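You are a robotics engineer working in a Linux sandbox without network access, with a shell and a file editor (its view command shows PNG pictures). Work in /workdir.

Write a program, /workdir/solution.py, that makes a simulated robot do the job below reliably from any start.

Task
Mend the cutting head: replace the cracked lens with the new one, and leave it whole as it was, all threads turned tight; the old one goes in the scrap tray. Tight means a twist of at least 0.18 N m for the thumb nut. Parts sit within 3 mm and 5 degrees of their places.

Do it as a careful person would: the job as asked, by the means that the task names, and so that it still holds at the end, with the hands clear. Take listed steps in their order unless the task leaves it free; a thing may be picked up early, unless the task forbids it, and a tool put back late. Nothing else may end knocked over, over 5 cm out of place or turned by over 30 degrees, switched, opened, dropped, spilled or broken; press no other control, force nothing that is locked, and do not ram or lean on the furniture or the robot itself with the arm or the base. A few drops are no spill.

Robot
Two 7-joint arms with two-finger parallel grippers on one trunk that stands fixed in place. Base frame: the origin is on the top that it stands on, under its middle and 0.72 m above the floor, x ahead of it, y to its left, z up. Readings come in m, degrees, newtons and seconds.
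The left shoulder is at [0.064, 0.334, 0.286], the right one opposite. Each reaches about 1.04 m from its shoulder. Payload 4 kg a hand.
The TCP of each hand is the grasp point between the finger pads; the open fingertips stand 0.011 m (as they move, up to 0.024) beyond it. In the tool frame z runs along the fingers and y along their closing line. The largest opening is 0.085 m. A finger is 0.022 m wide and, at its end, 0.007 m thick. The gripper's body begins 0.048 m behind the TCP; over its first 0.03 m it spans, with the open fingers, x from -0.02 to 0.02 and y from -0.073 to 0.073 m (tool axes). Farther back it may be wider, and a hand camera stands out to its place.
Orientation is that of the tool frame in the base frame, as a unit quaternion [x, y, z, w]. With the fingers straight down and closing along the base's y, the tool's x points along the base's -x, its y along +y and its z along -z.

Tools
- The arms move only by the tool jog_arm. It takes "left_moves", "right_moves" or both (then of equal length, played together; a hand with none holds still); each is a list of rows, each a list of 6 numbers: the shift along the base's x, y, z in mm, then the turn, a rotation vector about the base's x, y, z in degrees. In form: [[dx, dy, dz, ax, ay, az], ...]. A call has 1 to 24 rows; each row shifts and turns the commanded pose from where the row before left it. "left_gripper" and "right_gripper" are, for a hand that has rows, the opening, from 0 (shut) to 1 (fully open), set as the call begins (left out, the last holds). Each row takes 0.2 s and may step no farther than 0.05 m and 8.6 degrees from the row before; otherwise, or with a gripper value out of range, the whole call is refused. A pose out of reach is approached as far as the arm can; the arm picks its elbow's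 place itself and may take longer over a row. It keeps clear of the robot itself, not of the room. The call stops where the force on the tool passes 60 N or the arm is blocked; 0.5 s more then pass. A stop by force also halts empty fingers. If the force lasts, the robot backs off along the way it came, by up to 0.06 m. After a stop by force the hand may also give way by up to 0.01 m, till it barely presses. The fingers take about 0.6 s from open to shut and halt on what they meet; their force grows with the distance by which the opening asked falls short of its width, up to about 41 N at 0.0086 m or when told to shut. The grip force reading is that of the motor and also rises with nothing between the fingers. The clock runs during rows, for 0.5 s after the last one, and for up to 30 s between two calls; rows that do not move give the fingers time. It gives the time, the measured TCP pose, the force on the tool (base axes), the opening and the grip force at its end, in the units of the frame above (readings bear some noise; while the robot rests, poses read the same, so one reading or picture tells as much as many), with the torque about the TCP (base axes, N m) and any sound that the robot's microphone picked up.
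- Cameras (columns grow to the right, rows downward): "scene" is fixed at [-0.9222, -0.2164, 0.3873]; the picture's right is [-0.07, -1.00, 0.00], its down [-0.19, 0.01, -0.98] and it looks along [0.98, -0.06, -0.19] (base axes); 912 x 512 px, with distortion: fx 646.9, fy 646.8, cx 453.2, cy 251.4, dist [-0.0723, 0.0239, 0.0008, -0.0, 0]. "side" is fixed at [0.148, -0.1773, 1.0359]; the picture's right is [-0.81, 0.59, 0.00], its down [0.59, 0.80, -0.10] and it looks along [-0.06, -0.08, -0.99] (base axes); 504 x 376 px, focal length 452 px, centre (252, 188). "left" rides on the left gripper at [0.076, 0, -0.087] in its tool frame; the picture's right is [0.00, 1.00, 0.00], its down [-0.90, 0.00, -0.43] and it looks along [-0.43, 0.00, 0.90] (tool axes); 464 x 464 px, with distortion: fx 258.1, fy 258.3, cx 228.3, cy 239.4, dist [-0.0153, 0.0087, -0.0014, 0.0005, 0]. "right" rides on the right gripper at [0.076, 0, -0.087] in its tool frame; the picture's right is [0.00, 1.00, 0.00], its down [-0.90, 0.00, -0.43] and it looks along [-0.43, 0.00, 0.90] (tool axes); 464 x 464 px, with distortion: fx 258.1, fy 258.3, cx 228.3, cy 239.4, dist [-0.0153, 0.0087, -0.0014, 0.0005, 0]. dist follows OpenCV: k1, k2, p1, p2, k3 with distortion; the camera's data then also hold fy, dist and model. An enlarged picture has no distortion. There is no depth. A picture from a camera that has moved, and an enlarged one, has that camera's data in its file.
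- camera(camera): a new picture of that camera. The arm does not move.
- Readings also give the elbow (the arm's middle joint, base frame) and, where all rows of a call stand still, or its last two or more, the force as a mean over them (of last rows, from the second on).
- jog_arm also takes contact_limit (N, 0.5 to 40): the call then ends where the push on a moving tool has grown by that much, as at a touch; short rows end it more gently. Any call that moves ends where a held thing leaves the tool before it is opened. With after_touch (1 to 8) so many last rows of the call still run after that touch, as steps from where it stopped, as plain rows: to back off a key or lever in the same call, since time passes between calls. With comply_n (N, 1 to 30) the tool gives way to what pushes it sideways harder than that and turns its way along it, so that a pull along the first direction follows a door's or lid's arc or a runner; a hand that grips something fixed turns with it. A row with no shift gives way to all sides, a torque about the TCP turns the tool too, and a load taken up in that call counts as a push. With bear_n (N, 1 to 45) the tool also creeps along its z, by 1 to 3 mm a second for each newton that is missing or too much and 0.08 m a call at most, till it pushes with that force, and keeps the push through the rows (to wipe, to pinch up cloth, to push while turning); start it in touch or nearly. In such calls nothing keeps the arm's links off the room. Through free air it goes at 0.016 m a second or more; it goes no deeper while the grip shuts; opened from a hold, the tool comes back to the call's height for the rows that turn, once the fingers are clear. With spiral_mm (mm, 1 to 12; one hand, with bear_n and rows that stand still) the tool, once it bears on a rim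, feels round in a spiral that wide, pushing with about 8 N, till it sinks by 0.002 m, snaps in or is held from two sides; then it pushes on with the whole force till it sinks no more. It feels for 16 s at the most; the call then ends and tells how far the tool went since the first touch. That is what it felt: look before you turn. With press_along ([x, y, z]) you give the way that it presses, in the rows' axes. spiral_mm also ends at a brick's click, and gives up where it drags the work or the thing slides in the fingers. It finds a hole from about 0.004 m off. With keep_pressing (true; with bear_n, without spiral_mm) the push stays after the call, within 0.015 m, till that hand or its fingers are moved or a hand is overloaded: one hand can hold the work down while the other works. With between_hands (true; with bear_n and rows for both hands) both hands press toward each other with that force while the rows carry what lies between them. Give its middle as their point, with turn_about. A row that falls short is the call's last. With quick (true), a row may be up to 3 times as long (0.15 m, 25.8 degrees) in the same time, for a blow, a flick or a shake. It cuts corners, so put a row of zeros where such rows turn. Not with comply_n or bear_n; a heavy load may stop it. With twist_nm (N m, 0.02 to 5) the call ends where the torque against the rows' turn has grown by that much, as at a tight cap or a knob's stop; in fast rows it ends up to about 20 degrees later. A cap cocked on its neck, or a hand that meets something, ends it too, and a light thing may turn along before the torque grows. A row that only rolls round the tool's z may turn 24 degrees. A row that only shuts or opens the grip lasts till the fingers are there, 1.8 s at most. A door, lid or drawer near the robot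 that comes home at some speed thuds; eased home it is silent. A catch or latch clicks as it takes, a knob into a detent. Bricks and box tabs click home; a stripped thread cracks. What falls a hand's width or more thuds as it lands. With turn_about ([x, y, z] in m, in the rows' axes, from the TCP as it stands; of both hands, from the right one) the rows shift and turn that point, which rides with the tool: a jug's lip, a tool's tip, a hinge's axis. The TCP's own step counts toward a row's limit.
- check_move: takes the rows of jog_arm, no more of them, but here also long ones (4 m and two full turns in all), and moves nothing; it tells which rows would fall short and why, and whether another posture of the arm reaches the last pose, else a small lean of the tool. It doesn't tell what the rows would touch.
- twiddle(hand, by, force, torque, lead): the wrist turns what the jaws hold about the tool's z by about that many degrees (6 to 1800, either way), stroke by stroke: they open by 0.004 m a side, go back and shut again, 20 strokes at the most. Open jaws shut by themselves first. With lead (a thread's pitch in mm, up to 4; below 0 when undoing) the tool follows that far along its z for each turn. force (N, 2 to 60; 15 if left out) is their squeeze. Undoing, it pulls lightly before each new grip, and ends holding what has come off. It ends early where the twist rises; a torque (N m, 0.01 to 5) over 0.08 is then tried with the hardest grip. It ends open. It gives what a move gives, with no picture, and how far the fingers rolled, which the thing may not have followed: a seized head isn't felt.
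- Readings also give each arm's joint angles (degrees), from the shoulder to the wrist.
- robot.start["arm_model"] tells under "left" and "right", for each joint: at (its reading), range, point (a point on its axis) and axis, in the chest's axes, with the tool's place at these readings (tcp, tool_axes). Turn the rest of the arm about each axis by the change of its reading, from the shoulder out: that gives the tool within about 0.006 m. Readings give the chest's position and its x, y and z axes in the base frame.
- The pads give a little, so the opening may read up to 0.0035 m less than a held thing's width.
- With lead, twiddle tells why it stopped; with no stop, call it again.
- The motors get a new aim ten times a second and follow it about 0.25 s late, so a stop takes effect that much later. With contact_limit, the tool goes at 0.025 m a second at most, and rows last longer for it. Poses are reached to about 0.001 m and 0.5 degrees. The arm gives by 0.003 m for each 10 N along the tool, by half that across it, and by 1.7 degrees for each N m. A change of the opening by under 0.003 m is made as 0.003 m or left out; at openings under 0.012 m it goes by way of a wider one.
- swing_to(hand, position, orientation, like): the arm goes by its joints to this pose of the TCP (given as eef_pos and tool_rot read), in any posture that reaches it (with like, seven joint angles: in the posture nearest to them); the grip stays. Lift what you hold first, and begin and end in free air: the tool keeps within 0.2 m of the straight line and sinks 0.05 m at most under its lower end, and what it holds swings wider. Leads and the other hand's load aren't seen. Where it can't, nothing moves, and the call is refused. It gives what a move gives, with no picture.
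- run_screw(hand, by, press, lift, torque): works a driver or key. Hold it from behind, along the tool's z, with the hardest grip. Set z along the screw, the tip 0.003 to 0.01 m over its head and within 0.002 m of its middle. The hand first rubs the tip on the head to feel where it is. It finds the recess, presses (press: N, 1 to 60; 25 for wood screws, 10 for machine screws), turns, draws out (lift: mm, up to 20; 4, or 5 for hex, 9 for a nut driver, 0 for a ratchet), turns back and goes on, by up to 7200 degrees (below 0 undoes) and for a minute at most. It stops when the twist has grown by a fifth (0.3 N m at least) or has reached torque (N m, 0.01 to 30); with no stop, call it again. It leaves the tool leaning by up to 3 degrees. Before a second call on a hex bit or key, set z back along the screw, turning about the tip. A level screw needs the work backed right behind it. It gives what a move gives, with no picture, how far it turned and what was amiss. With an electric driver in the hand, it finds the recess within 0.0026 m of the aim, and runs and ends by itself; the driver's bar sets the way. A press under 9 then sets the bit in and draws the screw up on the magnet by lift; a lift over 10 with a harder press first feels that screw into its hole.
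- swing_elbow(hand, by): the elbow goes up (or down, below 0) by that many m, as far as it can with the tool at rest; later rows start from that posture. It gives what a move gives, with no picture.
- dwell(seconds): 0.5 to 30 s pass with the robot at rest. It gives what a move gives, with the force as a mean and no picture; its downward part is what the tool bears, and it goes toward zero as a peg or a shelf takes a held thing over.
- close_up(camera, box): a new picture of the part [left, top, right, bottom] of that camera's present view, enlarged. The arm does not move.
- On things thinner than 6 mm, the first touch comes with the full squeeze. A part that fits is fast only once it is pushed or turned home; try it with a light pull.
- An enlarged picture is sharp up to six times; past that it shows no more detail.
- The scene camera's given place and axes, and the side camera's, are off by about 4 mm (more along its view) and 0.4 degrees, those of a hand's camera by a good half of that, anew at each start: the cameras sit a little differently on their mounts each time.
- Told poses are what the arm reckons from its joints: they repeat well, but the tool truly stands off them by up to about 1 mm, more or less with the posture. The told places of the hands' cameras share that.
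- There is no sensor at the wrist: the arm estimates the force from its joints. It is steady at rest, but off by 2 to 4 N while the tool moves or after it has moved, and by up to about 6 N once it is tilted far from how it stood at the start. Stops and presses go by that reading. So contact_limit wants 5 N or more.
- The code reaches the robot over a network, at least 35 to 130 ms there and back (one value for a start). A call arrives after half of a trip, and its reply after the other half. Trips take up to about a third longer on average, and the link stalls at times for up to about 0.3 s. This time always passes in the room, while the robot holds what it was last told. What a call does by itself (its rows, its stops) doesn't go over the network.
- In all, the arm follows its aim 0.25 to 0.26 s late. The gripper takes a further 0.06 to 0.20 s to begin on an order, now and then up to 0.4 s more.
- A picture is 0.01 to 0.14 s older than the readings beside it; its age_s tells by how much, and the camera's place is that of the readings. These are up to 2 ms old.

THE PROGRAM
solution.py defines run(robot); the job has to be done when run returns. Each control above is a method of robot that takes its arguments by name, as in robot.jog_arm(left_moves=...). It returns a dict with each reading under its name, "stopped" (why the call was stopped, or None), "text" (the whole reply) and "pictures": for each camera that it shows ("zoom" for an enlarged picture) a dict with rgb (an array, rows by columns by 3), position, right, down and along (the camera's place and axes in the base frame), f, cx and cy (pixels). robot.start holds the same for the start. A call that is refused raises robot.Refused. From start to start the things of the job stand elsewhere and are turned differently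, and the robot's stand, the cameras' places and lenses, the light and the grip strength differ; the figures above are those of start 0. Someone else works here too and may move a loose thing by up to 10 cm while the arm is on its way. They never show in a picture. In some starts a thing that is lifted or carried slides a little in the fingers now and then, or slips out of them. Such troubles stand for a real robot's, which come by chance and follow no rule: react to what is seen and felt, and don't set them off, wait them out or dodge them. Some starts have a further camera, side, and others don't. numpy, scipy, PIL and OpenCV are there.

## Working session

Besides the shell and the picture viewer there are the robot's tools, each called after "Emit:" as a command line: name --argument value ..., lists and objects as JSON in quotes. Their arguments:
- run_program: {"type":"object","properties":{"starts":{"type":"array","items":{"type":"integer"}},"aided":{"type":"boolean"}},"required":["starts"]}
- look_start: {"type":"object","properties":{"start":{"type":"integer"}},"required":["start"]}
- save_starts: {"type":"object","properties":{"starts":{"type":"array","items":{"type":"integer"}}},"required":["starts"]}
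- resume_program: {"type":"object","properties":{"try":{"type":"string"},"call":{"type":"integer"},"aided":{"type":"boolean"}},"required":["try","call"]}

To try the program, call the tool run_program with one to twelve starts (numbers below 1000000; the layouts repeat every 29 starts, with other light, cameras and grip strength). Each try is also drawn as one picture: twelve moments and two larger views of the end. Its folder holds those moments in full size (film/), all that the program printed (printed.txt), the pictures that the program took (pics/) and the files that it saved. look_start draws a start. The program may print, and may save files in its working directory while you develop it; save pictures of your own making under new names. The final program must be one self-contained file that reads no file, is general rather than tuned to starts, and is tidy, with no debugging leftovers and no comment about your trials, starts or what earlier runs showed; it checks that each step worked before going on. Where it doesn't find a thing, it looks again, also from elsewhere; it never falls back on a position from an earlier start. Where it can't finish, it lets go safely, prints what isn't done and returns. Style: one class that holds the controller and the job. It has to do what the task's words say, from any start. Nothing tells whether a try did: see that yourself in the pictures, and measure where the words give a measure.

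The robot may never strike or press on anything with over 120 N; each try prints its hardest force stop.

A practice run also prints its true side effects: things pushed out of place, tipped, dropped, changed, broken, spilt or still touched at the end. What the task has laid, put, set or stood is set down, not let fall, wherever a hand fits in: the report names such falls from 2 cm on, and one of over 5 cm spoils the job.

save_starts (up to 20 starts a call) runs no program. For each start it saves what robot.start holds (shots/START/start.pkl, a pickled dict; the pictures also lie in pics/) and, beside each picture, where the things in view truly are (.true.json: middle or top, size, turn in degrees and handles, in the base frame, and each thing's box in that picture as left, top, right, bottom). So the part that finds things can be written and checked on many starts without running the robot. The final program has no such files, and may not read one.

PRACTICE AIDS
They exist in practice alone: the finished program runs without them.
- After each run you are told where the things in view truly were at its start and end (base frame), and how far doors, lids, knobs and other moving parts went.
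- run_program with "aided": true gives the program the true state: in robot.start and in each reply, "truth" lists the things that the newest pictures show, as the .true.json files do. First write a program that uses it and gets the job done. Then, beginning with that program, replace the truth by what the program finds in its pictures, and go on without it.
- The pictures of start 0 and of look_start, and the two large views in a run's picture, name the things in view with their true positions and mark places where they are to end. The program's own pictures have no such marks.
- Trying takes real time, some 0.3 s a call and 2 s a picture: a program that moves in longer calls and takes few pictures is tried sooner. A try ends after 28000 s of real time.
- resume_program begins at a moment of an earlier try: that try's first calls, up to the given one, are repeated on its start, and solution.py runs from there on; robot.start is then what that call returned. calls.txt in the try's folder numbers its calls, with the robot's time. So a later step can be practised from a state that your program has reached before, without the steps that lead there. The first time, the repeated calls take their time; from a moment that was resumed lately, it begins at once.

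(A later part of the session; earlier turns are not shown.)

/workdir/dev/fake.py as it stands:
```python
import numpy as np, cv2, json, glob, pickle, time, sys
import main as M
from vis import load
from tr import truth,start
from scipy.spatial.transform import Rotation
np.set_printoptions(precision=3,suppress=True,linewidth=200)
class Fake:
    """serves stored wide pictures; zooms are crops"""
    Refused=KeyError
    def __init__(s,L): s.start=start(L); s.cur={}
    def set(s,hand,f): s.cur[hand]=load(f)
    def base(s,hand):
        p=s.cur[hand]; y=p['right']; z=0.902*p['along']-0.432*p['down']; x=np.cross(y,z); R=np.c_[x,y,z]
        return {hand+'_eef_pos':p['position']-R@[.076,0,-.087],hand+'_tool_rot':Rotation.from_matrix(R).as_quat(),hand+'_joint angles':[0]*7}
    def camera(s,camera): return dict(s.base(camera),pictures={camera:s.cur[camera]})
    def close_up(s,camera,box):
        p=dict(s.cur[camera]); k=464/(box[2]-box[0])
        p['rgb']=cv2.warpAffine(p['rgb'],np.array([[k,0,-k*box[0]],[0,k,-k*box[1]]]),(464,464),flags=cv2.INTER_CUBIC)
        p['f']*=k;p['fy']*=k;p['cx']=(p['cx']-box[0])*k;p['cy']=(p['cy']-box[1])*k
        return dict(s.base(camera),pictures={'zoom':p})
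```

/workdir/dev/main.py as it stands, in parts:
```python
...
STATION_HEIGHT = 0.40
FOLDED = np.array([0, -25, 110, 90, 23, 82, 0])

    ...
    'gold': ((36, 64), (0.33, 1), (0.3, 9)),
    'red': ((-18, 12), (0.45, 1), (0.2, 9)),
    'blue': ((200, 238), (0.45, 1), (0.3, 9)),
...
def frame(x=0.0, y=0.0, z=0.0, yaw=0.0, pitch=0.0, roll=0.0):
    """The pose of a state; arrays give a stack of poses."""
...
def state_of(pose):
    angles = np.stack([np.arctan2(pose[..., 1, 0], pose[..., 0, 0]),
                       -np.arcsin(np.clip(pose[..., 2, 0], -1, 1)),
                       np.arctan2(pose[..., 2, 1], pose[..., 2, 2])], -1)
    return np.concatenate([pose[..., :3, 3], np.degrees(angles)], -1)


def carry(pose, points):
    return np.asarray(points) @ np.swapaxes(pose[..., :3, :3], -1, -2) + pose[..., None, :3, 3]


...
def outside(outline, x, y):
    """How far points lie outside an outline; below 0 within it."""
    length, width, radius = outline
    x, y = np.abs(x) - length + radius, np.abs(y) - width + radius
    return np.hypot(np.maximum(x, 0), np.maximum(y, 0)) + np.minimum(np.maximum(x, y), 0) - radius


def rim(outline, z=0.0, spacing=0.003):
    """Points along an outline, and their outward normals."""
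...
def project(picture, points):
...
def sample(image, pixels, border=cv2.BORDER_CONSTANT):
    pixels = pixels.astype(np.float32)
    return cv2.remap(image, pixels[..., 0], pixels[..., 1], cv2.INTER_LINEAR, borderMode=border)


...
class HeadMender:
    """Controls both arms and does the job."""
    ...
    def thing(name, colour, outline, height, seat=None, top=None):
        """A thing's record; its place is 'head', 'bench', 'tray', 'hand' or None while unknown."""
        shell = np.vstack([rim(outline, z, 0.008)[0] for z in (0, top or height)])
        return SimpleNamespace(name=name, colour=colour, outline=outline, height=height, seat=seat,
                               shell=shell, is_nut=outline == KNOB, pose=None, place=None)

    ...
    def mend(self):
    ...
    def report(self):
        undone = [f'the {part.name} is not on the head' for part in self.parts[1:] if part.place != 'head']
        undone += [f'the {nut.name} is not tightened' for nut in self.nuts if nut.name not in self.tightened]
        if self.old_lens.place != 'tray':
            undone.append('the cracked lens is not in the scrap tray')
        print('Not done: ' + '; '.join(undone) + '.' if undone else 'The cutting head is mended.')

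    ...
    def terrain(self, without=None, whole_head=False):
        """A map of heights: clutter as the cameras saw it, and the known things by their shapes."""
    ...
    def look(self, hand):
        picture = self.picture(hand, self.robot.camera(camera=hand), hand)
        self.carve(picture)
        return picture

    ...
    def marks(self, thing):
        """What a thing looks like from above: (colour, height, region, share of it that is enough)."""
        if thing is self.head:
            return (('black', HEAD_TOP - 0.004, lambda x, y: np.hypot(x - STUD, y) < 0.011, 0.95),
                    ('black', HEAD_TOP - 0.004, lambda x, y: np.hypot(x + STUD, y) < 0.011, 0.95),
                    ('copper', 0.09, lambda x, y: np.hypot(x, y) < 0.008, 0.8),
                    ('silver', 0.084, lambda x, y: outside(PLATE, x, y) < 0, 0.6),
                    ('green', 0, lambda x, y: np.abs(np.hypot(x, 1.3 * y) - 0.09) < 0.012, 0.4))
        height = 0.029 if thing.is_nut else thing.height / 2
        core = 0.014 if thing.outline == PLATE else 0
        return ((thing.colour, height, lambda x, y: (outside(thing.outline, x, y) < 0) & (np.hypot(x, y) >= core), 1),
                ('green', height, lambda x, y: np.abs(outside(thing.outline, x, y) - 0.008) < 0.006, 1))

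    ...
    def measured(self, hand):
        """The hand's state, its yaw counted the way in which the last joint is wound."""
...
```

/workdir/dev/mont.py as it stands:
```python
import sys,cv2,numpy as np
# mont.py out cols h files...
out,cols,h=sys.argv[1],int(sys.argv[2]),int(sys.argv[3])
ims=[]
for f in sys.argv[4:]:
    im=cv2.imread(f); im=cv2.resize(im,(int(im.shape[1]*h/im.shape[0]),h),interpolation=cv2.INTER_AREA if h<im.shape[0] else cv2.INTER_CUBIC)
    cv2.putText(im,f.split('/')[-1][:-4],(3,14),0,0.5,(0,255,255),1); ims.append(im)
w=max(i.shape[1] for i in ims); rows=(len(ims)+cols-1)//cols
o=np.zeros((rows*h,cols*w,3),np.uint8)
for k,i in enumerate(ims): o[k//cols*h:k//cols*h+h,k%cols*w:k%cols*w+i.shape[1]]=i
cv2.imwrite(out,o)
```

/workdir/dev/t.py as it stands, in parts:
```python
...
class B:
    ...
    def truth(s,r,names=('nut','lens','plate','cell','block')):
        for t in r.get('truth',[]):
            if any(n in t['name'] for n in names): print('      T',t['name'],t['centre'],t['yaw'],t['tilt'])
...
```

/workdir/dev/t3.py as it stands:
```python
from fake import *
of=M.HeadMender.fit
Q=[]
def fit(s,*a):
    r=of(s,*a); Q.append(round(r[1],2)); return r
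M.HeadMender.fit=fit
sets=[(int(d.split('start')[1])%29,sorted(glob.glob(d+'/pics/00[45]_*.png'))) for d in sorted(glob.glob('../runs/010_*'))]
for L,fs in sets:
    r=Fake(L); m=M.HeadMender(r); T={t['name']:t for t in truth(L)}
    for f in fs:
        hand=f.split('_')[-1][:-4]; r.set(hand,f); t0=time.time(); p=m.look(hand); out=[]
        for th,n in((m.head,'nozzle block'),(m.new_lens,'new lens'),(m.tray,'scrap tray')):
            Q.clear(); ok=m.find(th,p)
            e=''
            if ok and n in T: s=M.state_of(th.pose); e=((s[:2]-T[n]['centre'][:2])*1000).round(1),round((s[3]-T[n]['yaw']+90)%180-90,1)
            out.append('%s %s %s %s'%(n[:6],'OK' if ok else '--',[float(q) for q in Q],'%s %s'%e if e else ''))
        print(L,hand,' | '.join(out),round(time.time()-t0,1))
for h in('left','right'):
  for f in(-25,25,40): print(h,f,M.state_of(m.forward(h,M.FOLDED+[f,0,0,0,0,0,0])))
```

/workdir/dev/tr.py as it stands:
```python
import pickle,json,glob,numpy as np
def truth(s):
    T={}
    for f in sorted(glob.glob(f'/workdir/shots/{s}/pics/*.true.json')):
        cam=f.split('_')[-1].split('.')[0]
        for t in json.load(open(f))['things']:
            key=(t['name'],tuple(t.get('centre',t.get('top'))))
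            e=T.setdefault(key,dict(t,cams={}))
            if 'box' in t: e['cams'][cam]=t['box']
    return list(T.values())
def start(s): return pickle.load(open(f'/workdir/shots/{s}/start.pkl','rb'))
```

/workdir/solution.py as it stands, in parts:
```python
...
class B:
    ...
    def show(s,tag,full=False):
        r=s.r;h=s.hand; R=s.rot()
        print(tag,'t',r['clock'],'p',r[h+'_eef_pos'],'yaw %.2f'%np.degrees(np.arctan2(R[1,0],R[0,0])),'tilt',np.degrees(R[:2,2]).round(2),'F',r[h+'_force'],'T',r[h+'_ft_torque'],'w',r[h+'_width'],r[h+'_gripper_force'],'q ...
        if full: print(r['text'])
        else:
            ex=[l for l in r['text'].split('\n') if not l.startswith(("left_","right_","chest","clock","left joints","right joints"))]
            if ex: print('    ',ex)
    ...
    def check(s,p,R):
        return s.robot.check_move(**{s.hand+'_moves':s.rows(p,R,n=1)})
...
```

View /workdir/dev/a.png

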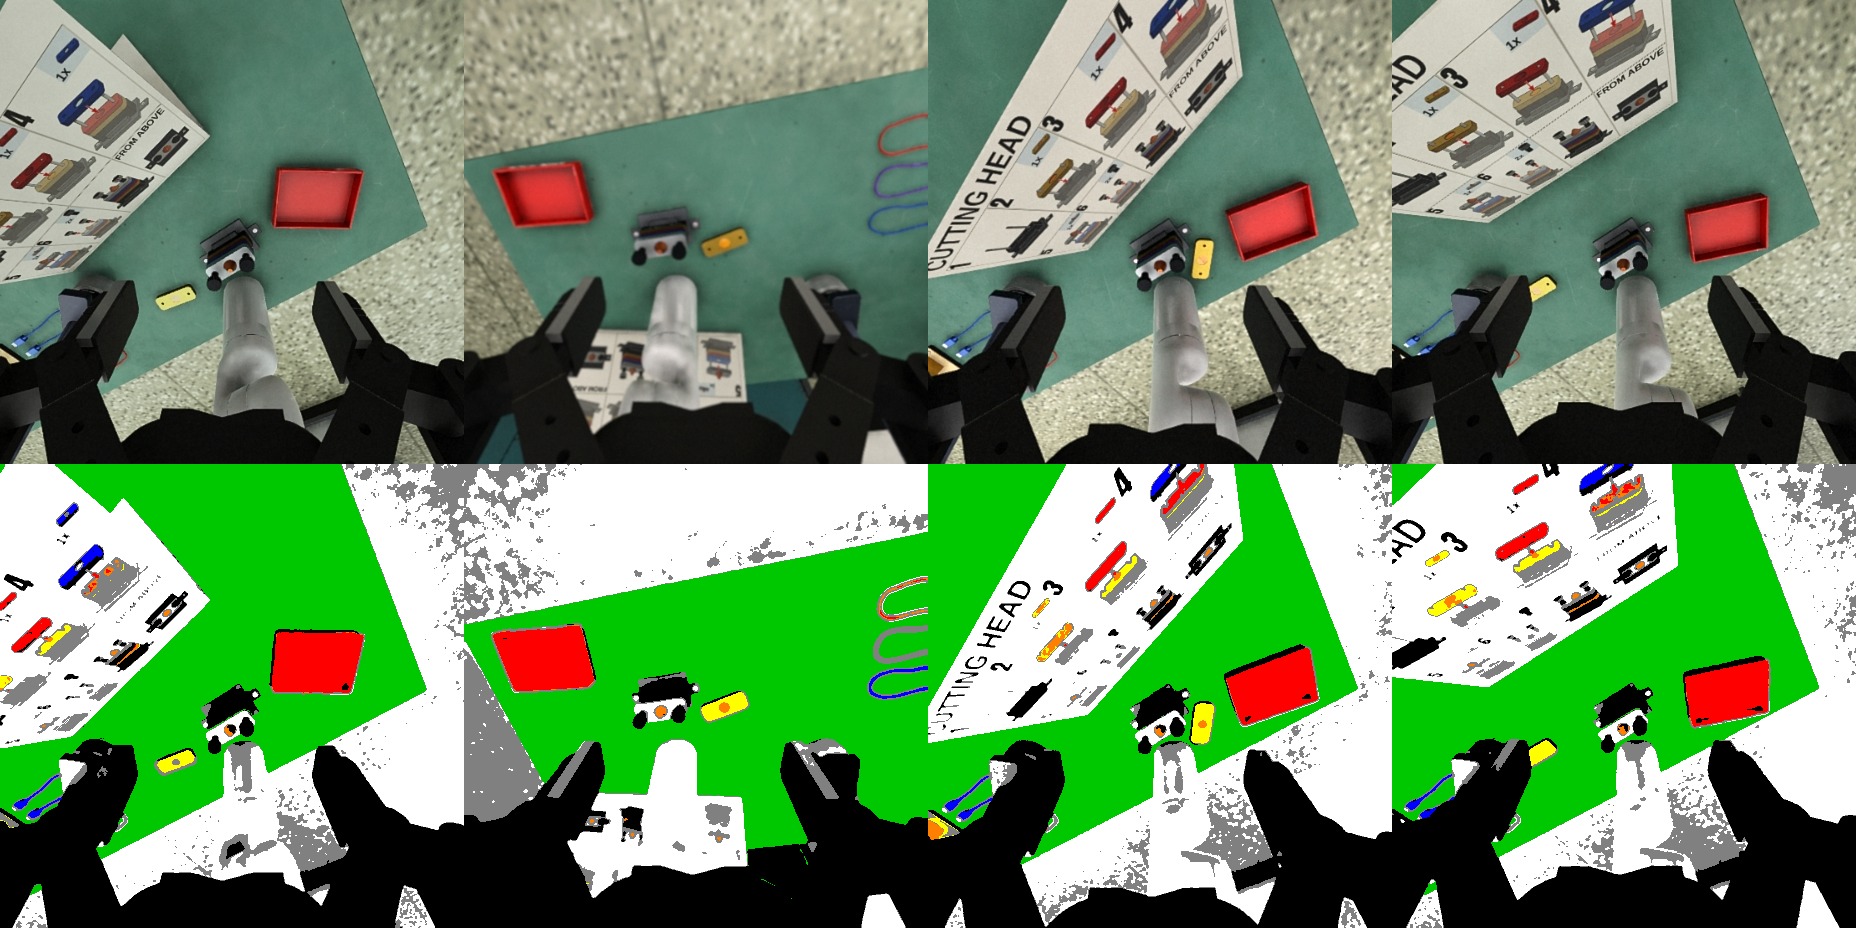

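```bash
cd /workdir/dev; cat > t4.py <<'E'
from fake import *
r=Fake(0); m=M.HeadMender(r); r.set('left','../runs/010_start29/pics/005_right.png'); p=m.look('left')
x,y=np.mgrid[0.1:0.5:0.001,-0.6:-0.2:0.001]
o=M.sample(p['rgb'],M.project(p,np.stack([x,y,0*x+.015],-1)))
o=(o.clip(0,1)*255).astype(np.uint8)
for q in M.carry(M.frame(.308,-.414,0,-81),M.rim(M.TRAY)[0]): cv2.circle(o,(int((q[1]+.6)*1000),int((q[0]-.1)*1000)),1,(255,255,0),-1)
cv2.imwrite('a.png',o[:,:,::-1])
print({L:[t['size'] for t in truth(L) if t['name']=='scrap tray'] for L in range(29)})
print({n:set(tuple(t['size']) for L in range(29) for t in truth(L) if t['name']==n) for n in ('new lens','thumb nut','nozzle block','window cell','spacer plate','cracked lens','leaflet')})
E
python3 t4.py
```

```text
{0: [[0.15, 0.11, 0.03]], 1: [[0.15, 0.11, 0.03]], 2: [[0.15, 0.11, 0.03]], 3: [[0.15, 0.11, 0.03]], 4: [[0.15, 0.11, 0.03]], 5: [[0.15, 0.11, 0.03]], 6: [[0.15, 0.11, 0.03]], 7: [[0.15, 0.11, 0.03]], 8: [[0.15, 0.11, 0.03]], 9: [[0.15, 0.11, 0.03]], 10: [[0.15, 0.11, 0.03]], 11: [[0.15, 0.11, 0.03]], 12: [[0.15, 0.11, 0.03]], 13: [[0.15, 0.11, 0.03]], 14: [[0.15, 0.11, 0.03]], 15: [[0.15, 0.11, 0.03]], 16: [[0.15, 0.11, 0.03]], 17: [[0.15, 0.11, 0.03]], 18: [[0.15, 0.11, 0.03]], 19: [[0.15, 0.11, 0.03]], 20: [[0.15, 0.11, 0.03]], 21: [[0.15, 0.11, 0.03]], 22: [[0.15, 0.11, 0.03]], 23: [[0.15, 0.11, 0.03]], 24: [[0.15, 0.11, 0.03]], 25: [[0.15, 0.11, 0.03]], 26: [[0.15, 0.11, 0.03]], 27: [[0.15, 0.11, 0.03]], 28: []}
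{'new lens': {(0.092, 0.036, 0.012)}, 'thumb nut': {(0.026, 0.026, 0.035)}, 'nozzle block': {(0.092, 0.036, 0.033)}, 'window cell': {(0.092, 0.036, 0.012)}, 'spacer plate': {(0.092, 0.036, 0.01)}, 'cracked lens': {(0.092, 0.036, 0.012)}, 'leaflet': {(0.42, 0.193, 0.265)}}
```

View /workdir/dev/a.png

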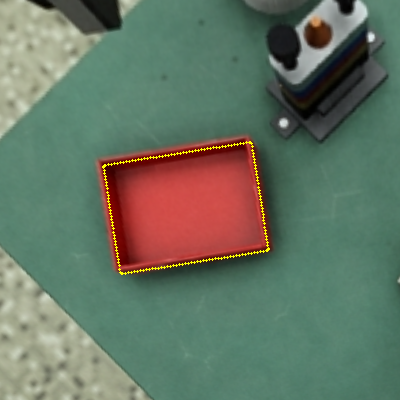

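```bash
cd /workdir/dev; python3 - <<'E'
s=open('main.py').read()
s=s.replace("""        return ((thing.colour, height, lambda x, y: (outside(thing.outline, x, y) < 0) & (np.hypot(x, y) >= core), 1),
                ('green', height, lambda x, y: np.abs(outside(thing.outline, x, y) - 0.008) < 0.006, 1))""",
"""        outline = np.add(thing.outline, 0.007 if thing is self.tray else 0)
        return ((thing.colour, height, lambda x, y: (outside(outline, x, y) < 0) & (np.hypot(x, y) >= core), 1),
                ('green', height, lambda x, y: np.abs(outside(outline, x, y) - 0.011) < 0.007, 1))""")
s=s.replace("'red': ((-18, 12), (0.45, 1), (0.2, 9))","'red': ((-18, 14), (0.45, 1), (0.1, 9))")
s=s.replace("FOLDED = np.array([0, -25, 110, 90, 23, 82, 0])","FOLDED = np.array([0, -25, 110, 80, 23, 92, 0])")
open('main.py','w').write(s)
E
python3 t3.py | cut -c1-150
cat > tail.py <<'E'


# ======================= development harness
import sys, time, traceback
def _fmt(a,n=1): return '['+' '.join(('%.'+str(n)+'f')%v for v in np.ravel(a))+']'
def _st(s): return _fmt(np.asarray(s)*[1e3,1e3,1e3,1,1,1])
class _Log:
    def __init__(s,robot): s._r=robot; s.start=robot.start; s.Refused=robot.Refused; s.n=0; s.m=None; s.truth={}
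    def __getattr__(s,name):
        def call(**k):
            s.n+=1
            try: r=getattr(s._r,name)(**k)
            except s.Refused as e: print('#%d REFUSED'%s.n,name,k if name!='jog_arm' else '',e); raise
            h=k.get('hand') or k.get('camera') or ('left' if 'left_moves' in k else 'right')
            who='<'.join([f.name for f in traceback.extract_stack()[-2::-1] if f.name not in('drive','w','call')][:2])
            ex=' '.join(l for l in r['text'].split('\n') if not l.startswith(("left_","right_","chest","clock","left joints","right joints")))
            if name=='check_move':
                if 'every row' not in r['text']: print('#%d check(%s) %d rows:'%(s.n,who,len(k[h+'_moves'])),ex[:330])
            elif name in('camera','close_up'):
                s.truth=r.get('truth',[]); print('#%d pic'%s.n,h,who)
            else:
                if s.m: s.m.reading.update(r)
                o={a:b for a,b in k.items() if 'moves' not in a and a not in('hand','position','orientation','like')}
                print('#%d %.0fs %s %s'%(s.n,r['clock'],h[0],who),_st(s.m.measured(h)),'F',_fmt(r[h+'_force']),'T%.2f'%r[h+'_ft_torque'][2],'w%.1f'%(r[h+'_width']*1e3),'j3,7',_fmt(np.array(r[h+'_joint angles'])[[2,6]],0),'STOP' if r['stopped'] else '',ex[:200])
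            return r
        return call
def _wrap(name,show):
    f=getattr(HeadMender,name)
    def w(s,*a,**k):
        t=time.process_time(); r=f(s,*a,**k); txt=show(s,r,*a)
        if txt is not None: print('   >',name,txt,'cpu%.1f'%(time.process_time()-t))
        return r
    setattr(HeadMender,name,w)
def _tr(s,th,pose):
    n='thumb nut' if th.is_nut else 'nozzle block' if th is s.head else th.name
    c=[t for t in s.robot.truth if t['name']==n]
    if not c: return ''
    t=min(c,key=lambda t:np.linalg.norm(t['centre'][:2]-pose[:2,3]))
    return 'TRUE %s z%.0f yaw%d tilt%d'%(_fmt(np.array(t['centre'][:2])*1e3,0),t['foot_top_z'][0]*1e3,t['yaw'],t['tilt'])
_wrap('fit',lambda s,r,th,p,g,f:'%s %s q%.2f d%s %s'%(th.name,_st(state_of(r[0])),r[1],_st(state_of(np.linalg.inv(g)@r[0])),_tr(s,th,r[0])))
_wrap('approach',lambda s,r,p,pl:'%s -> %s via %s grasp %s'%(p.name,pl,r,_st(state_of(s.grasp))))
_wrap('pick',lambda s,r,p:'%s %s'%(p.name,r))
_wrap('put',lambda s,r,p,pl:'%s %s now %s'%(p.name,pl,p.place))
_wrap('search',lambda s,r,p:'%s'%p.name)
_wrap('cinch',lambda s,r,*a:str(r))
_wrap('travel',lambda s,r,g,*a:None if r else 'FAILED '+_st(state_of(g)))
_wrap('measure_head',lambda s,r:'%s cam %s'%(_st(state_of(s.head.pose)),_fmt(s.camera_error[s.hand]*1e3)))
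def _map(m,name):
    h=m.terrain(); im=cv2.applyColorMap((np.sqrt(np.clip(h/0.3,0,1))*255).astype(np.uint8),cv2.COLORMAP_JET); im[(m.bench==0)&(h==0)]=60
    cv2.imwrite(name,im[::-1,::-1])
_wrap('choose_hand',lambda s,r:_map(s,'map0.png'))
def run(robot):
    out=sys.stdout; sys.stdout=open('log.txt','w',buffering=1)
    L=_Log(robot); m=L.m=HeadMender(L)
    try: m.mend(); _map(m,'map1.png')
    except Exception: print(traceback.format_exc()); print(traceback.format_exc()[-300:],file=out)
    sys.stdout=out; m.report()
E
cat > mk.sh <<'E'
cd /workdir/dev; cat main.py tail.py > ../solution.py; python3 -m py_compile ../solution.py && echo ok
E
sh mk.sh
```

```text
0 left nozzle -- []  | new le OK [0.71] [6.8 4.1] 0.0 | scrap  -- []  3.0
0 right nozzle OK [0.7] [-1.2  1.9] -0.1 | new le OK [0.85] [0.2 1.9] -0.3 | scrap  OK [0.76] [-1.5  1.5] 1.2 2.9
1 left nozzle OK [0.72] [-0.3  3.5] 0.2 | new le OK [0.9] [-0.9  4.3] -0.2 | scrap  OK [0.68] [-1.3  3. ] 0.2 3.0
1 right nozzle -- []  | new le -- []  | scrap  -- []  2.8
3 left nozzle -- []  | new le OK [0.86] [4.2 2.6] -0.2 | scrap  -- []  2.8
3 right nozzle -- [0.45]  | new le OK [0.65] [-3.3 -0.1] -0.5 | scrap  OK [0.7] [-3.2 -3.1] 0.1 2.9
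4 left nozzle OK [0.62] [1.7 0.9] 0.2 | new le OK [0.8] [3.5 2.4] 0.5 | scrap  OK [0.77] [1.5 0.6] 0.4 3.0
4 right nozzle -- []  | new le OK [0.8] [1.3 1.3] -0.0 | scrap  -- []  2.9
8 left nozzle OK [0.61] [0.7 0.3] 0.3 | new le -- [0.49]  | scrap  OK [0.56] [ 0.2 -0. ] 0.3 2.9
8 right nozzle -- []  | new le OK [0.79] [-0.8 -0.2] 0.6 | scrap  -- []  3.0
10 left nozzle -- []  | new le -- []  | scrap  -- []  2.8
10 right nozzle -- [0.4]  | new le -- [0.46]  | scrap  OK [0.92] [-0.8 -0.1] 0.3 2.9
11 left nozzle -- []  | new le OK [0.69] [-1.4 -1.2] 0.2 | scrap  -- []  2.9
11 right nozzle -- [0.44]  | new le OK [0.71] [ 4.3 -2.4] 0.2 | scrap  OK [0.93] [3.1 1.2] 0.6 2.9
12 left nozzle -- []  | new le OK [0.62] [-7.9 -2.3] -0.0 | scrap  -- []  2.8
12 right nozzle -- [0.42]  | new le OK [0.59] [3.2 0.2] 0.2 | scrap  OK [0.84] [2.6 1. ] 0.5 2.9
17 left nozzle -- []  | new le -- []  | scrap  -- []  2.9
17 right nozzle OK [0.64] [-1.4  1. ] 0.3 | new le OK [0.81] [-0.5  0.7] 0.7 | scrap  OK [0.82] [-1.5  0.3] 0.0 3.2
20 left nozzle -- [0.21]  | new le -- [0.28]  | scrap  OK [0.79] [-1.7 -3.1] -0.0 3.3
20 right nozzle -- []  | new le -- []  | scrap  -- []  3.1
24 left nozzle -- []  | new le OK [0.69] [-0.3 -0.3] -0.7 | scrap  -- []  3.1
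24 right nozzle OK [0.78] [2.8 2.1] 0.1 | new le -- [0.38]  | scrap  OK [0.63] [2.  1.9] 0.2 3.3
28 left nozzle OK [0.54] [-2.7 -0.4] -0.0 | new le OK [0.84] [-3.2 -0. ] -0.6 | scrap  -- []  3.1
28 right nozzle -- []  | new le -- []  | scrap  -- []  3.1
left -25 [ -0.323   0.485   0.368 137.234   1.133  -0.409]
left 25 [-0.067  0.723  0.368 87.234  1.133 -0.409]
left 40 [ 0.039  0.742  0.368 72.234  1.133 -0.409]
right -25 [  -0.323   -0.485    0.368 -137.236    1.133    0.407]
right 25 [ -0.067  -0.723   0.368 -87.236   1.133   0.407]
right 40 [  0.039  -0.742   0.368 -72.236   1.133   0.407]
ok
```

Emit:
run_program --starts '[3,9]' --aided true

```text
start 3: the program ran to its end; ended at 1161 s after 957 calls; force stops 0; side effects: none; picture: runs/011_start3/film.png
truly, at the start (base frame, m): new lens middle [0.218, -0.094, 0.006], turned -64.0 degrees; spacer plate middle [0.177, -0.276, 0.053], turned -45.0 degrees; window cell middle [0.177, -0.276, 0.064], turned -45.0 degrees; nozzle block middle [0.177, -0.276, 0.086], turned -45.0 degrees; thumb nut middle [0.153, -0.252, 0.101], turned -45.0 degrees; thumb nut middle [0.201, -0.3, 0.101], turned -45.0 degrees; cracked lens middle [0.177, -0.276, 0.042], turned -45.0 degrees; scrap top [0.32, -0.275, 0.004], turned -56.0 degrees; leaflet middle [0.447, -0.071, 0.133], turned -48.0 degrees; scrap tray middle [0.32, -0.275, 0.015], turned -56.0 degrees
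truly, at the end (base frame, m): new lens middle [0.178, -0.276, 0.042], turned -45.0 degrees; spacer plate middle [0.177, -0.276, 0.053], turned -45.0 degrees; window cell middle [0.177, -0.276, 0.064], turned -45.0 degrees; nozzle block middle [0.177, -0.276, 0.086], turned -45.0 degrees; thumb nut middle [0.153, -0.252, 0.101], turned -3.0 degrees; thumb nut middle [0.201, -0.3, 0.101], turned 116.0 degrees; cracked lens middle [0.322, -0.277, 0.01], turned -55.0 degrees; scrap top [0.32, -0.275, 0.004], turned -56.0 degrees
The cutting head is mended.

start 9: the program ran to its end; ended at 462 s after 282 calls; force stops 0; side effects: none; picture: runs/011_start9/film.png
truly, at the start (base frame, m): new lens middle [0.272, -0.165, 0.006], turned -143.0 degrees; spacer plate middle [0.22, 0.07, 0.053], turned 90.0 degrees; window cell middle [0.22, 0.07, 0.064], turned 90.0 degrees; nozzle block middle [0.22, 0.07, 0.086], turned 90.0 degrees; thumb nut middle [0.22, 0.036, 0.101], turned 90.0 degrees; thumb nut middle [0.22, 0.104, 0.101], turned 90.0 degrees; cracked lens middle [0.22, 0.07, 0.042], turned 90.0 degrees; scrap top [0.21, 0.263, 0.004], turned 101.0 degrees; scrap tray middle [0.21, 0.263, 0.015], turned 101.0 degrees
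truly, at the end (base frame, m): new lens middle [0.272, -0.165, 0.006], turned -143.0 degrees; spacer plate middle [0.262, -0.063, 0.005], turned -180.0 degrees; window cell middle [0.325, 0.137, 0.006], turned 150.0 degrees; nozzle block middle [0.149, -0.051, 0.017], turned 120.0 degrees; thumb nut middle [0.312, 0.0, 0.018], turned 35.0 degrees; thumb nut middle [0.311, 0.073, 0.018], turned 49.0 degrees; cracked lens middle [0.218, 0.252, 0.01], turned -50.0 degrees; scrap top [0.21, 0.263, 0.004], turned 101.0 degrees; scrap tray middle [0.21, 0.263, 0.015], turned 101.0 degrees; blue plug middle [0.139, -0.528, 0.007], turned 180.0 degrees; blue plug middle [0.181, -0.528, 0.007], turned 180.0 degrees
Not done: the new lens is not on the head; the spacer plate is not on the head; the window cell is not on the head; the nozzle block is not on the head; the first thumb nut is not on the head; the second thumb nut is not on the head; the first thumb nut is not tightened; the second thumb nut is not tightened; the cracked lens is not in the scrap tray.
```

```bash
cd /workdir; head -110 runs/011_start3/log.txt | cut -c1-230; echo ......; tail -30 runs/011_start9/log.txt | cut -c1-250
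```

```text
#1 1s l move_both<survey [454.9 -63.7 387.5 -180.1 -0.0 -0.0] F [0.0 0.0 0.0] T-0.01 w85.2 j3,7 [0 136]  
#2 2s l move_both<survey [454.9 -63.7 387.5 -180.1 -0.0 -0.0] F [0.0 -0.1 0.1] T0.00 w85.2 j3,7 [0 136]  
#3 7s l move_both<survey [339.6 240.2 398.6 -9.8 0.1 -0.2] F [4.9 -0.2 -1.6] T-0.21 w85.2 j3,7 [22 -9]  
#4 pic left look<survey
#5 pic left zoom<find
   > fit new lens [220.6 -92.5 0.0 116.0 -0.0 0.0] q1.00 d[1.1 -1.0 0.0 2.0 -0.0 0.0] TRUE [218 -94] z0 yaw-64 tilt0 cpu0.0
#6 pic right look<survey
#7 pic right zoom<find
   > fit cutting head [176.7 -277.5 0.0 135.3 -0.0 0.0] q0.75 d[0.9 2.9 0.0 -2.7 -0.0 0.0] TRUE [177 -276] z70 yaw-45 tilt0 cpu0.0
#8 pic right zoom<find
   > fit scrap tray [320.3 -276.4 0.0 124.6 -0.0 0.0] q1.00 d[-0.4 0.2 0.0 4.6 -0.0 0.0] TRUE [320 -275] z0 yaw-56 tilt0 cpu0.0
#9 16s l move_both<survey [300.5 209.4 400.5 -85.0 -0.0 0.3] F [1.8 -0.6 -0.7] T-0.21 w85.2 j3,7 [23 54]  
#10 pic left look<survey
#11 pic right look<survey
#12 20s l move_both<survey [360.0 451.4 401.0 49.9 -0.1 -0.4] F [2.2 -3.7 -4.8] T-0.19 w85.2 j3,7 [44 -27]  
#13 pic left look<survey
#14 pic right look<survey
#15 22s l move_both<survey [339.6 238.9 400.6 -10.1 0.0 0.3] F [1.7 0.3 -3.5] T-0.17 w85.2 j3,7 [20 -10]  
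#16 28s r swing<take_turn [-59.6 -725.2 367.2 -86.1 1.2 0.3] F [-0.4 0.7 -1.2] T0.03 w85.2 j3,7 [108 -1]  
#17 29s l grip<take_turn [339.6 239.5 400.1 -10.0 0.0 0.3] F [0.7 0.1 -2.8] T-0.14 w43.9 j3,7 [20 -10]  
#19 35s l follow<travel [162.0 -262.1 174.8 -4.5 -0.1 0.1] F [3.0 -0.9 -3.1] T-0.09 w43.9 j3,7 [3 -74]  
#20 pic left look<measure_head
#21 pic left zoom<measure_head
   > fit cutting head [175.6 -275.7 -1.4 135.1 -0.0 0.0] q0.69 d[2.0 -0.6 -1.4 -0.2 -0.0 0.0] TRUE [177 -276] z70 yaw-45 tilt0 cpu0.0
#23 39s l follow<travel [176.7 -247.7 173.5 -79.3 0.2 0.0] F [0.8 -0.5 -2.4] T-0.01 w43.9 j3,7 [-15 -6]  
#24 pic left look<measure_head
#25 pic left zoom<measure_head
   > fit cutting head [176.7 -275.1 -1.0 135.2 -0.0 0.0] q0.71 d[1.6 -1.7 -1.0 -0.1 -0.0 0.0] TRUE [177 -276] z70 yaw-45 tilt0 cpu0.0
#27 42s l follow<travel [221.7 -263.2 175.1 -154.7 0.1 -0.1] F [3.4 -0.3 0.1] T-0.10 w43.9 j3,7 [-32 66]  
#28 pic left look<measure_head
#29 pic left zoom<measure_head
   > fit cutting head [177.5 -276.0 -0.8 135.1 -0.0 0.0] q0.66 d[0.5 -1.7 -0.8 -0.2 -0.0 0.0] TRUE [177 -276] z70 yaw-45 tilt0 cpu0.0
   > measure_head [176.5 -276.1 0.0 135.1 -0.0 0.0] cam [0.9 -0.3 1.1] cpu0.7
#31 47s l follow<travel [152.7 -252.2 154.9 -21.5 5.8 -0.2] F [2.0 -1.2 -3.2] T-0.15 w43.9 j3,7 [-5 -57]  
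   > approach first thumb nut -> bench via bench grasp [1.7 0.0 44.9 0.0 6.0 0.0] cpu0.9
#32 48s l glide<align [154.0 -252.5 155.0 -21.5 5.9 -0.2] F [1.6 -1.0 -2.3] T-0.18 w43.9 j3,7 [-5 -57]  
#33 49s l lower<pick [153.9 -253.0 128.9 -21.5 5.9 -0.2] F [1.4 0.4 -1.8] T-0.07 w43.9 j3,7 [-5 -57]  
#34 51s l grip<take_hold [154.1 -252.6 129.3 -21.5 6.0 0.2] F [1.5 1.1 0.7] T-0.06 w25.9 j3,7 [-5 -57]  
#36 53s l stroke<unscrew [153.5 -249.9 129.4 58.9 6.1 0.3] F [0.4 3.0 2.3] T-0.18 w25.9 j3,7 [15 -126]  
#37 55s l grip<regrip [153.5 -249.9 129.3 58.8 6.1 0.1] F [2.1 -1.3 -0.8] T-0.13 w34.3 j3,7 [15 -126]  
#39 57s l stroke<regrip [154.6 -253.6 129.2 -21.4 5.9 0.2] F [0.0 0.3 -1.8] T0.16 w34.3 j3,7 [-5 -57]  
#40 58s l glide<align [153.4 -251.9 128.7 -21.2 5.8 0.1] F [0.5 -1.7 -0.7] T0.07 w34.3 j3,7 [-5 -58]  
#41 59s l glide<align [154.4 -253.6 129.1 -21.1 5.8 0.1] F [-0.9 0.7 0.2] T0.04 w34.3 j3,7 [-5 -58]  
#42 59s l glide<align [154.1 -252.7 129.1 -21.6 6.4 -0.1] F [2.2 -0.3 -1.6] T-0.01 w34.3 j3,7 [-5 -57]  
#43 61s l grip<take_hold [154.0 -252.5 129.1 -21.7 6.4 -0.1] F [1.7 0.8 -1.9] T0.04 w25.7 j3,7 [-5 -57]  
#45 63s l stroke<unscrew [153.0 -249.9 129.1 58.8 6.3 0.1] F [1.5 -2.8 -1.6] T-0.05 w25.7 j3,7 [14 -126]  
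#46 64s l grip<regrip [153.1 -250.0 129.1 58.8 6.3 0.1] F [2.0 -3.1 -1.7] T-0.08 w34.3 j3,7 [14 -126]  
#48 67s l stroke<regrip [153.8 -252.2 129.0 -21.4 6.3 -0.0] F [0.7 -1.3 -1.7] T-0.22 w34.3 j3,7 [-5 -57]  
#49 68s l grip<take_hold [153.9 -252.5 129.7 -21.4 6.3 -0.1] F [0.6 -3.2 0.0] T-0.30 w25.9 j3,7 [-5 -57]  
#51 71s l stroke<unscrew [153.0 -249.9 129.8 58.9 6.3 0.0] F [2.3 -1.5 1.6] T-0.15 w25.9 j3,7 [14 -126]  
#52 72s l grip<regrip [153.3 -249.9 129.1 58.7 6.3 -0.0] F [1.5 -0.9 -2.2] T-0.20 w34.3 j3,7 [14 -126]  
#54 74s l stroke<regrip [154.2 -252.3 128.9 -21.4 6.1 -0.2] F [2.0 -1.8 -2.2] T0.03 w34.3 j3,7 [-6 -57]  
#55 75s l grip<take_hold [154.1 -252.7 129.7 -21.4 6.1 -0.2] F [1.3 -1.1 -1.9] T-0.11 w25.7 j3,7 [-6 -57]  
#57 78s l stroke<unscrew [153.6 -249.8 129.7 58.5 6.2 0.2] F [0.1 -2.0 -2.9] T0.08 w25.7 j3,7 [14 -126]  
#58 79s l grip<regrip [153.6 -249.8 129.7 58.5 6.2 0.2] F [0.7 -2.6 -3.2] T0.07 w34.3 j3,7 [14 -126]  
#60 82s l stroke<regrip [154.5 -252.2 129.7 -21.5 6.1 -0.1] F [0.2 -0.6 -0.7] T-0.17 w34.3 j3,7 [-6 -57]  
#61 82s l grip<take_hold [154.2 -252.5 129.6 -21.5 6.2 -0.1] F [0.4 -2.2 -0.9] T-0.19 w25.9 j3,7 [-6 -57]  
#63 85s l stroke<unscrew [153.1 -250.0 129.8 58.6 6.2 0.0] F [2.4 -2.1 -2.1] T-0.14 w25.9 j3,7 [14 -126]  
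#64 86s l grip<regrip [153.4 -250.6 129.1 58.6 6.2 0.0] F [2.6 -0.4 -1.0] T-0.10 w34.3 j3,7 [14 -126]  
#66 89s l stroke<regrip [154.3 -252.1 129.5 -21.6 6.2 -0.1] F [1.0 0.2 -0.6] T0.05 w34.3 j3,7 [-6 -57]  
#67 90s l grip<take_hold [154.3 -252.3 129.4 -21.6 6.2 -0.1] F [1.7 -1.2 -1.2] T-0.01 w25.9 j3,7 [-6 -57]  
#69 93s l stroke<unscrew [153.0 -250.0 129.5 58.9 6.2 -0.0] F [-0.6 2.1 -1.2] T-0.15 w25.9 j3,7 [14 -127]  
#70 94s l grip<regrip [153.5 -250.2 128.7 58.9 6.2 -0.0] F [1.2 -3.0 -1.2] T-0.11 w34.3 j3,7 [14 -127]  
#72 96s l stroke<regrip [153.8 -252.3 129.0 -21.3 6.1 -0.2] F [1.7 -1.4 -1.3] T-0.06 w34.3 j3,7 [-6 -58]  
#73 97s l glide<align [153.8 -252.6 129.7 -21.1 6.3 -0.2] F [2.6 -1.7 -1.1] T-0.09 w34.3 j3,7 [-6 -58]  
#74 98s l grip<take_hold [153.8 -252.6 130.6 -21.0 6.3 0.2] F [-1.2 -0.4 -1.1] T-0.19 w25.7 j3,7 [-6 -58]  
#76 101s l stroke<unscrew [153.0 -250.0 130.6 58.8 6.1 0.3] F [1.4 -0.1 -0.2] T0.01 w25.7 j3,7 [13 -127]  
#77 102s l grip<regrip [153.1 -250.9 130.4 58.6 6.3 0.3] F [1.3 -1.8 -3.4] T-0.10 w34.3 j3,7 [13 -126]  
#79 104s l stroke<regrip [153.9 -252.7 129.7 -21.4 6.1 0.0] F [2.0 -0.3 -3.3] T0.07 w34.3 j3,7 [-6 -58]  
#80 106s l grip<take_hold [153.8 -252.5 130.7 -21.4 6.1 0.1] F [1.5 -0.1 -2.9] T0.07 w25.9 j3,7 [-6 -58]  
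#82 108s l stroke<unscrew [153.3 -250.2 130.6 58.8 6.0 0.1] F [0.7 1.6 -0.5] T-0.14 w25.9 j3,7 [13 -127]  
#83 109s l grip<regrip [153.2 -250.2 130.6 58.9 6.1 0.2] F [0.8 -1.6 -3.6] T-0.12 w34.3 j3,7 [13 -127]  
#85 112s l stroke<regrip [154.7 -252.9 130.6 -21.7 6.3 -0.0] F [3.2 -1.1 -2.4] T-0.14 w34.3 j3,7 [-6 -57]  
#86 113s l grip<take_hold [153.7 -252.5 130.5 -21.7 6.3 -0.2] F [2.6 1.1 -1.8] T-0.20 w25.7 j3,7 [-6 -58]  
#88 116s l stroke<unscrew [153.1 -250.2 130.5 59.0 6.3 0.0] F [0.8 -1.4 -2.6] T-0.04 w25.7 j3,7 [13 -127]  
#89 117s l grip<regrip [153.1 -250.2 130.4 58.5 6.3 -0.0] F [1.4 -1.8 -3.5] T-0.06 w34.3 j3,7 [13 -127]  
#91 119s l stroke<regrip [154.2 -253.0 130.1 -21.4 6.1 0.0] F [1.7 -1.7 -2.0] T-0.11 w34.3 j3,7 [-6 -58]  
#92 120s l grip<take_hold [154.3 -252.5 130.0 -21.4 6.1 0.0] F [2.8 0.4 -0.3] T-0.10 w25.9 j3,7 [-6 -58]  
#94 123s l stroke<unscrew [153.3 -249.8 130.3 58.8 6.1 0.1] F [2.5 1.1 0.2] T-0.24 w25.9 j3,7 [13 -127]  
#95 124s l grip<regrip [153.1 -251.0 130.4 58.9 6.1 0.2] F [1.8 -2.8 -1.9] T-0.17 w34.3 j3,7 [13 -127]  
#97 127s l stroke<regrip [154.5 -253.4 130.1 -21.4 6.1 0.0] F [1.4 0.6 -1.7] T-0.19 w34.3 j3,7 [-6 -58]  
#98 127s l glide<align [153.5 -252.2 130.7 -21.2 6.1 0.0] F [1.8 -0.6 -0.9] T-0.18 w34.3 j3,7 [-6 -58]  
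#99 128s l grip<take_hold [153.5 -252.2 130.7 -21.2 6.1 0.0] F [1.8 -1.1 -0.9] T-0.20 w25.7 j3,7 [-6 -58]  
#101 131s l stroke<unscrew [152.8 -250.9 131.0 58.4 6.0 0.2] F [1.9 -0.6 -1.6] T-0.07 w25.7 j3,7 [13 -127]  
#102 132s l grip<regrip [152.8 -250.9 130.9 58.4 6.0 0.2] F [1.9 -0.9 -1.8] T-0.09 w34.3 j3,7 [13 -127]  
#104 135s l stroke<regrip [153.9 -252.0 131.2 -21.5 6.0 0.0] F [1.4 -1.3 -3.1] T-0.16 w34.3 j3,7 [-6 -58]  
#105 136s l grip<take_hold [153.3 -252.2 131.3 -21.6 6.0 -0.1] F [2.5 -2.8 -1.6] T-0.16 w25.9 j3,7 [-7 -58]  
#107 138s l stroke<unscrew [152.5 -250.6 131.5 58.9 6.1 -0.0] F [1.4 -2.1 -1.4] T-0.21 w25.9 j3,7 [13 -127]  
#108 139s l grip<regrip [152.5 -250.6 131.4 58.9 6.1 -0.0] F [1.5 -2.1 -1.4] T-0.21 w34.3 j3,7 [13 -127]  
#110 142s l stroke<regrip [153.6 -251.9 130.9 -21.3 6.0 -0.2] F [1.0 -0.5 -2.7] T-0.09 w34.3 j3,7 [-7 -58]  
#111 143s l glide<align [154.5 -252.4 131.7 -21.3 6.2 0.3] F [1.7 -1.3 -3.2] T-0.13 w34.3 j3,7 [-7 -58]  
#112 144s l grip<take_hold [154.4 -252.8 131.7 -21.3 6.1 0.4] F [3.7 1.7 -1.8] T-0.07 w25.7 j3,7 [-6 -58]  
#114 147s l stroke<unscrew [153.4 -249.8 131.8 58.7 6.1 0.4] F [2.0 1.2 -0.7] T0.01 w25.7 j3,7 [13 -127]  
#115 148s l grip<regrip [153.2 -250.8 131.5 58.7 6.1 0.4] F [-0.1 -0.1 -3.5] T0.13 w34.3 j3,7 [13 -127]  
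#117 150s l stroke<regrip [153.9 -252.8 132.2 -21.6 5.8 0.1] F [2.4 0.9 -2.4] T-0.15 w34.3 j3,7 [-7 -58]  
#118 152s l grip<take_hold [154.1 -252.6 132.0 -21.5 6.0 0.2] F [1.8 1.6 -2.2] T-0.15 w25.7 j3,7 [-7 -58]  
#120 154s l stroke<unscrew [153.2 -249.9 132.3 58.8 5.8 0.1] F [1.6 0.2 -1.7] T-0.03 w25.7 j3,7 [13 -127]  
#121 155s l grip<regrip [153.1 -251.1 131.1 58.8 5.8 0.1] F [0.8 -2.0 -0.3] T-0.02 w34.3 j3,7 [13 -127]  
#123 158s l stroke<regrip [154.5 -253.2 132.3 -21.4 6.0 0.0] F [1.6 -0.8 -2.8] T0.29 w34.3 j3,7 [-7 -58]  
#124 159s l grip<take_hold [153.9 -252.5 132.0 -21.4 6.1 0.1] F [-0.3 0.9 -1.0] T0.21 w25.9 j3,7 [-7 -58]  
#126 162s l stroke<unscrew [153.0 -250.1 132.3 59.0 5.9 0.2] F [3.7 1.5 -2.6] T-0.33 w25.9 j3,7 [13 -128]  
#127 163s l grip<regrip [153.6 -250.6 131.8 58.5 6.0 0.2] F [1.9 -2.3 -2.5] T-0.22 w34.3 j3,7 [13 -127]  
#129 165s l stroke<regrip [153.6 -253.2 131.8 -21.5 6.1 0.0] F [2.5 -0.6 -1.0] T-0.03 w34.3 j3,7 [-7 -58]  
#130 166s l grip<take_hold [153.8 -252.4 131.6 -21.4 6.1 0.0] F [2.2 -1.2 -1.9] T-0.07 w25.7 j3,7 [-7 -58]  
#132 169s l stroke<unscrew [153.1 -250.1 131.9 59.0 6.0 0.1] F [2.8 1.2 0.6] T-0.10 w25.7 j3,7 [13 -128]  
#133 170s l grip<regrip [153.1 -251.3 131.7 58.6 6.0 0.1] F [3.5 0.1 -0.9] T-0.07 w34.3 j3,7 [13 -127]  
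#135 172s l stroke<regrip [154.7 -252.9 131.6 -21.4 5.9 0.2] F [-0.2 -0.5 -0.8] T-0.21 w34.3 j3,7 [-7 -58]  
#136 173s l grip<take_hold [153.9 -252.6 131.1 -21.3 5.9 0.3] F [2.9 0.2 -0.1] T-0.14 w25.9 j3,7 [-7 -58]  
#138 176s l stroke<unscrew [153.2 -250.1 131.3 58.7 5.9 0.3] F [2.7 0.0 -1.8] T-0.27 w25.9 j3,7 [13 -127]  
#139 177s l grip<regrip [152.8 -251.2 131.4 58.6 5.8 0.2] F [3.3 -0.8 -1.6] T-0.22 w34.3 j3,7 [13 -127]  
......
#247 413s l follow<travel [176.8 251.3 199.3 -27.5 0.1 0.4] F [-0.4 -0.1 0.6] T0.04 w44.4 j3,7 [38 -39]  
#248 pic left look<search
#250 416s l follow<travel [217.0 290.1 199.0 -102.1 -0.3 0.0] F [2.0 1.5 0.8] T0.17 w44.4 j3,7 [50 16]  
#251 pic left look<search
#253 422s l follow<travel [177.0 209.7 331.1 47.8 0.3 -0.2] F [2.5 0.7 1.8] T0.18 w44.4 j3,7 [12 -102]  
#254 pic left look<search
#256 425s l follow<travel [177.6 290.0 328.7 -27.5 -0.1 -0.2] F [0.0 2.2 1.4] T0.05 w44.4 j3,7 [26 -41]  
#257 pic left look<search
#259 431s l follow<travel [217.0 330.1 330.3 -102.5 -0.1 0.2] F [-1.1 0.1 1.8] T-0.13 w44.4 j3,7 [34 48]  
#260 pic left look<search
#262 435s l follow<travel [339.7 239.9 399.9 -9.8 0.4 0.1] F [-1.1 2.0 2.0] T0.14 w44.4 j3,7 [42 -12]  
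#263 pic left look<search
#265 438s l follow<travel [299.9 210.3 399.8 -85.1 -0.3 -0.0] F [2.6 2.6 0.6] T-0.03 w44.4 j3,7 [40 49]  
#266 pic left look<search
#268 444s l follow<travel [358.8 449.8 400.1 50.1 0.2 -0.2] F [2.2 0.5 1.3] T0.05 w44.4 j3,7 [60 -27]  
#269 pic left look<search
#270 446s l raise_elbow<travel [358.8 449.7 400.0 49.8 0.0 -0.1] F [2.2 0.5 1.7] T0.05 w44.4 j3,7 [60 -27]  left hand out of reach, approached as far as the arm can: row 1
#272 448s l follow<travel [520.3 219.5 399.4 -9.9 -0.1 0.2] F [1.7 0.7 0.2] T0.07 w44.4 j3,7 [44 10]  
#273 pic left look<search
#274 pic left zoom<find
   > fit cracked lens [228.9 -197.6 0.0 36.8 -0.0 0.0] q0.19 d[-5.1 -1.5 0.0 6.8 -0.0 0.0] TRUE [218 252] z4 yaw-50 tilt0 cpu0.0
#275 pic left zoom<find
   > fit cracked lens [306.6 -139.6 0.0 36.6 -0.0 0.0] q0.28 d[-2.7 -1.5 0.0 -5.4 -0.0 0.0] TRUE [218 252] z4 yaw-50 tilt0 cpu0.0
#277 455s l follow<travel [198.6 660.9 399.8 119.8 0.1 0.1] F [1.7 2.0 -0.3] T-0.08 w44.4 j3,7 [83 -34]  
#278 pic left look<search
Stopped: the cracked lens is nowhere to be seen.
#279 456s l grip<withdraw [198.7 660.6 399.9 119.8 0.1 0.1] F [1.8 2.2 -0.4] T-0.08 w44.4 j3,7 [83 -34]  
#280 458s l raise_elbow<travel [198.9 660.5 399.8 119.8 0.1 0.1] F [2.1 0.9 1.0] T0.00 w44.4 j3,7 [76 -38]  left hand out of reach, approached as far as the arm can: row 1
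#282 462s l follow<travel [340.5 240.4 400.3 -9.9 0.0 0.1] F [-1.5 2.2 -0.5] T0.07 w44.4 j3,7 [25 -10]  
Not done: the new lens is not on the head; the spacer plate is not on the head; the window cell is not on the head; the nozzle block is not on the head; the first thumb nut is not on the head; the second thumb nut is not on the head; the first thumb 
```

```bash
cd /workdir; python3 dev/mont.py dev/a.png 2 480 runs/011_start3/map0.png runs/011_start3/map1.png runs/011_start9/map0.png
```

```text
(no output)
```

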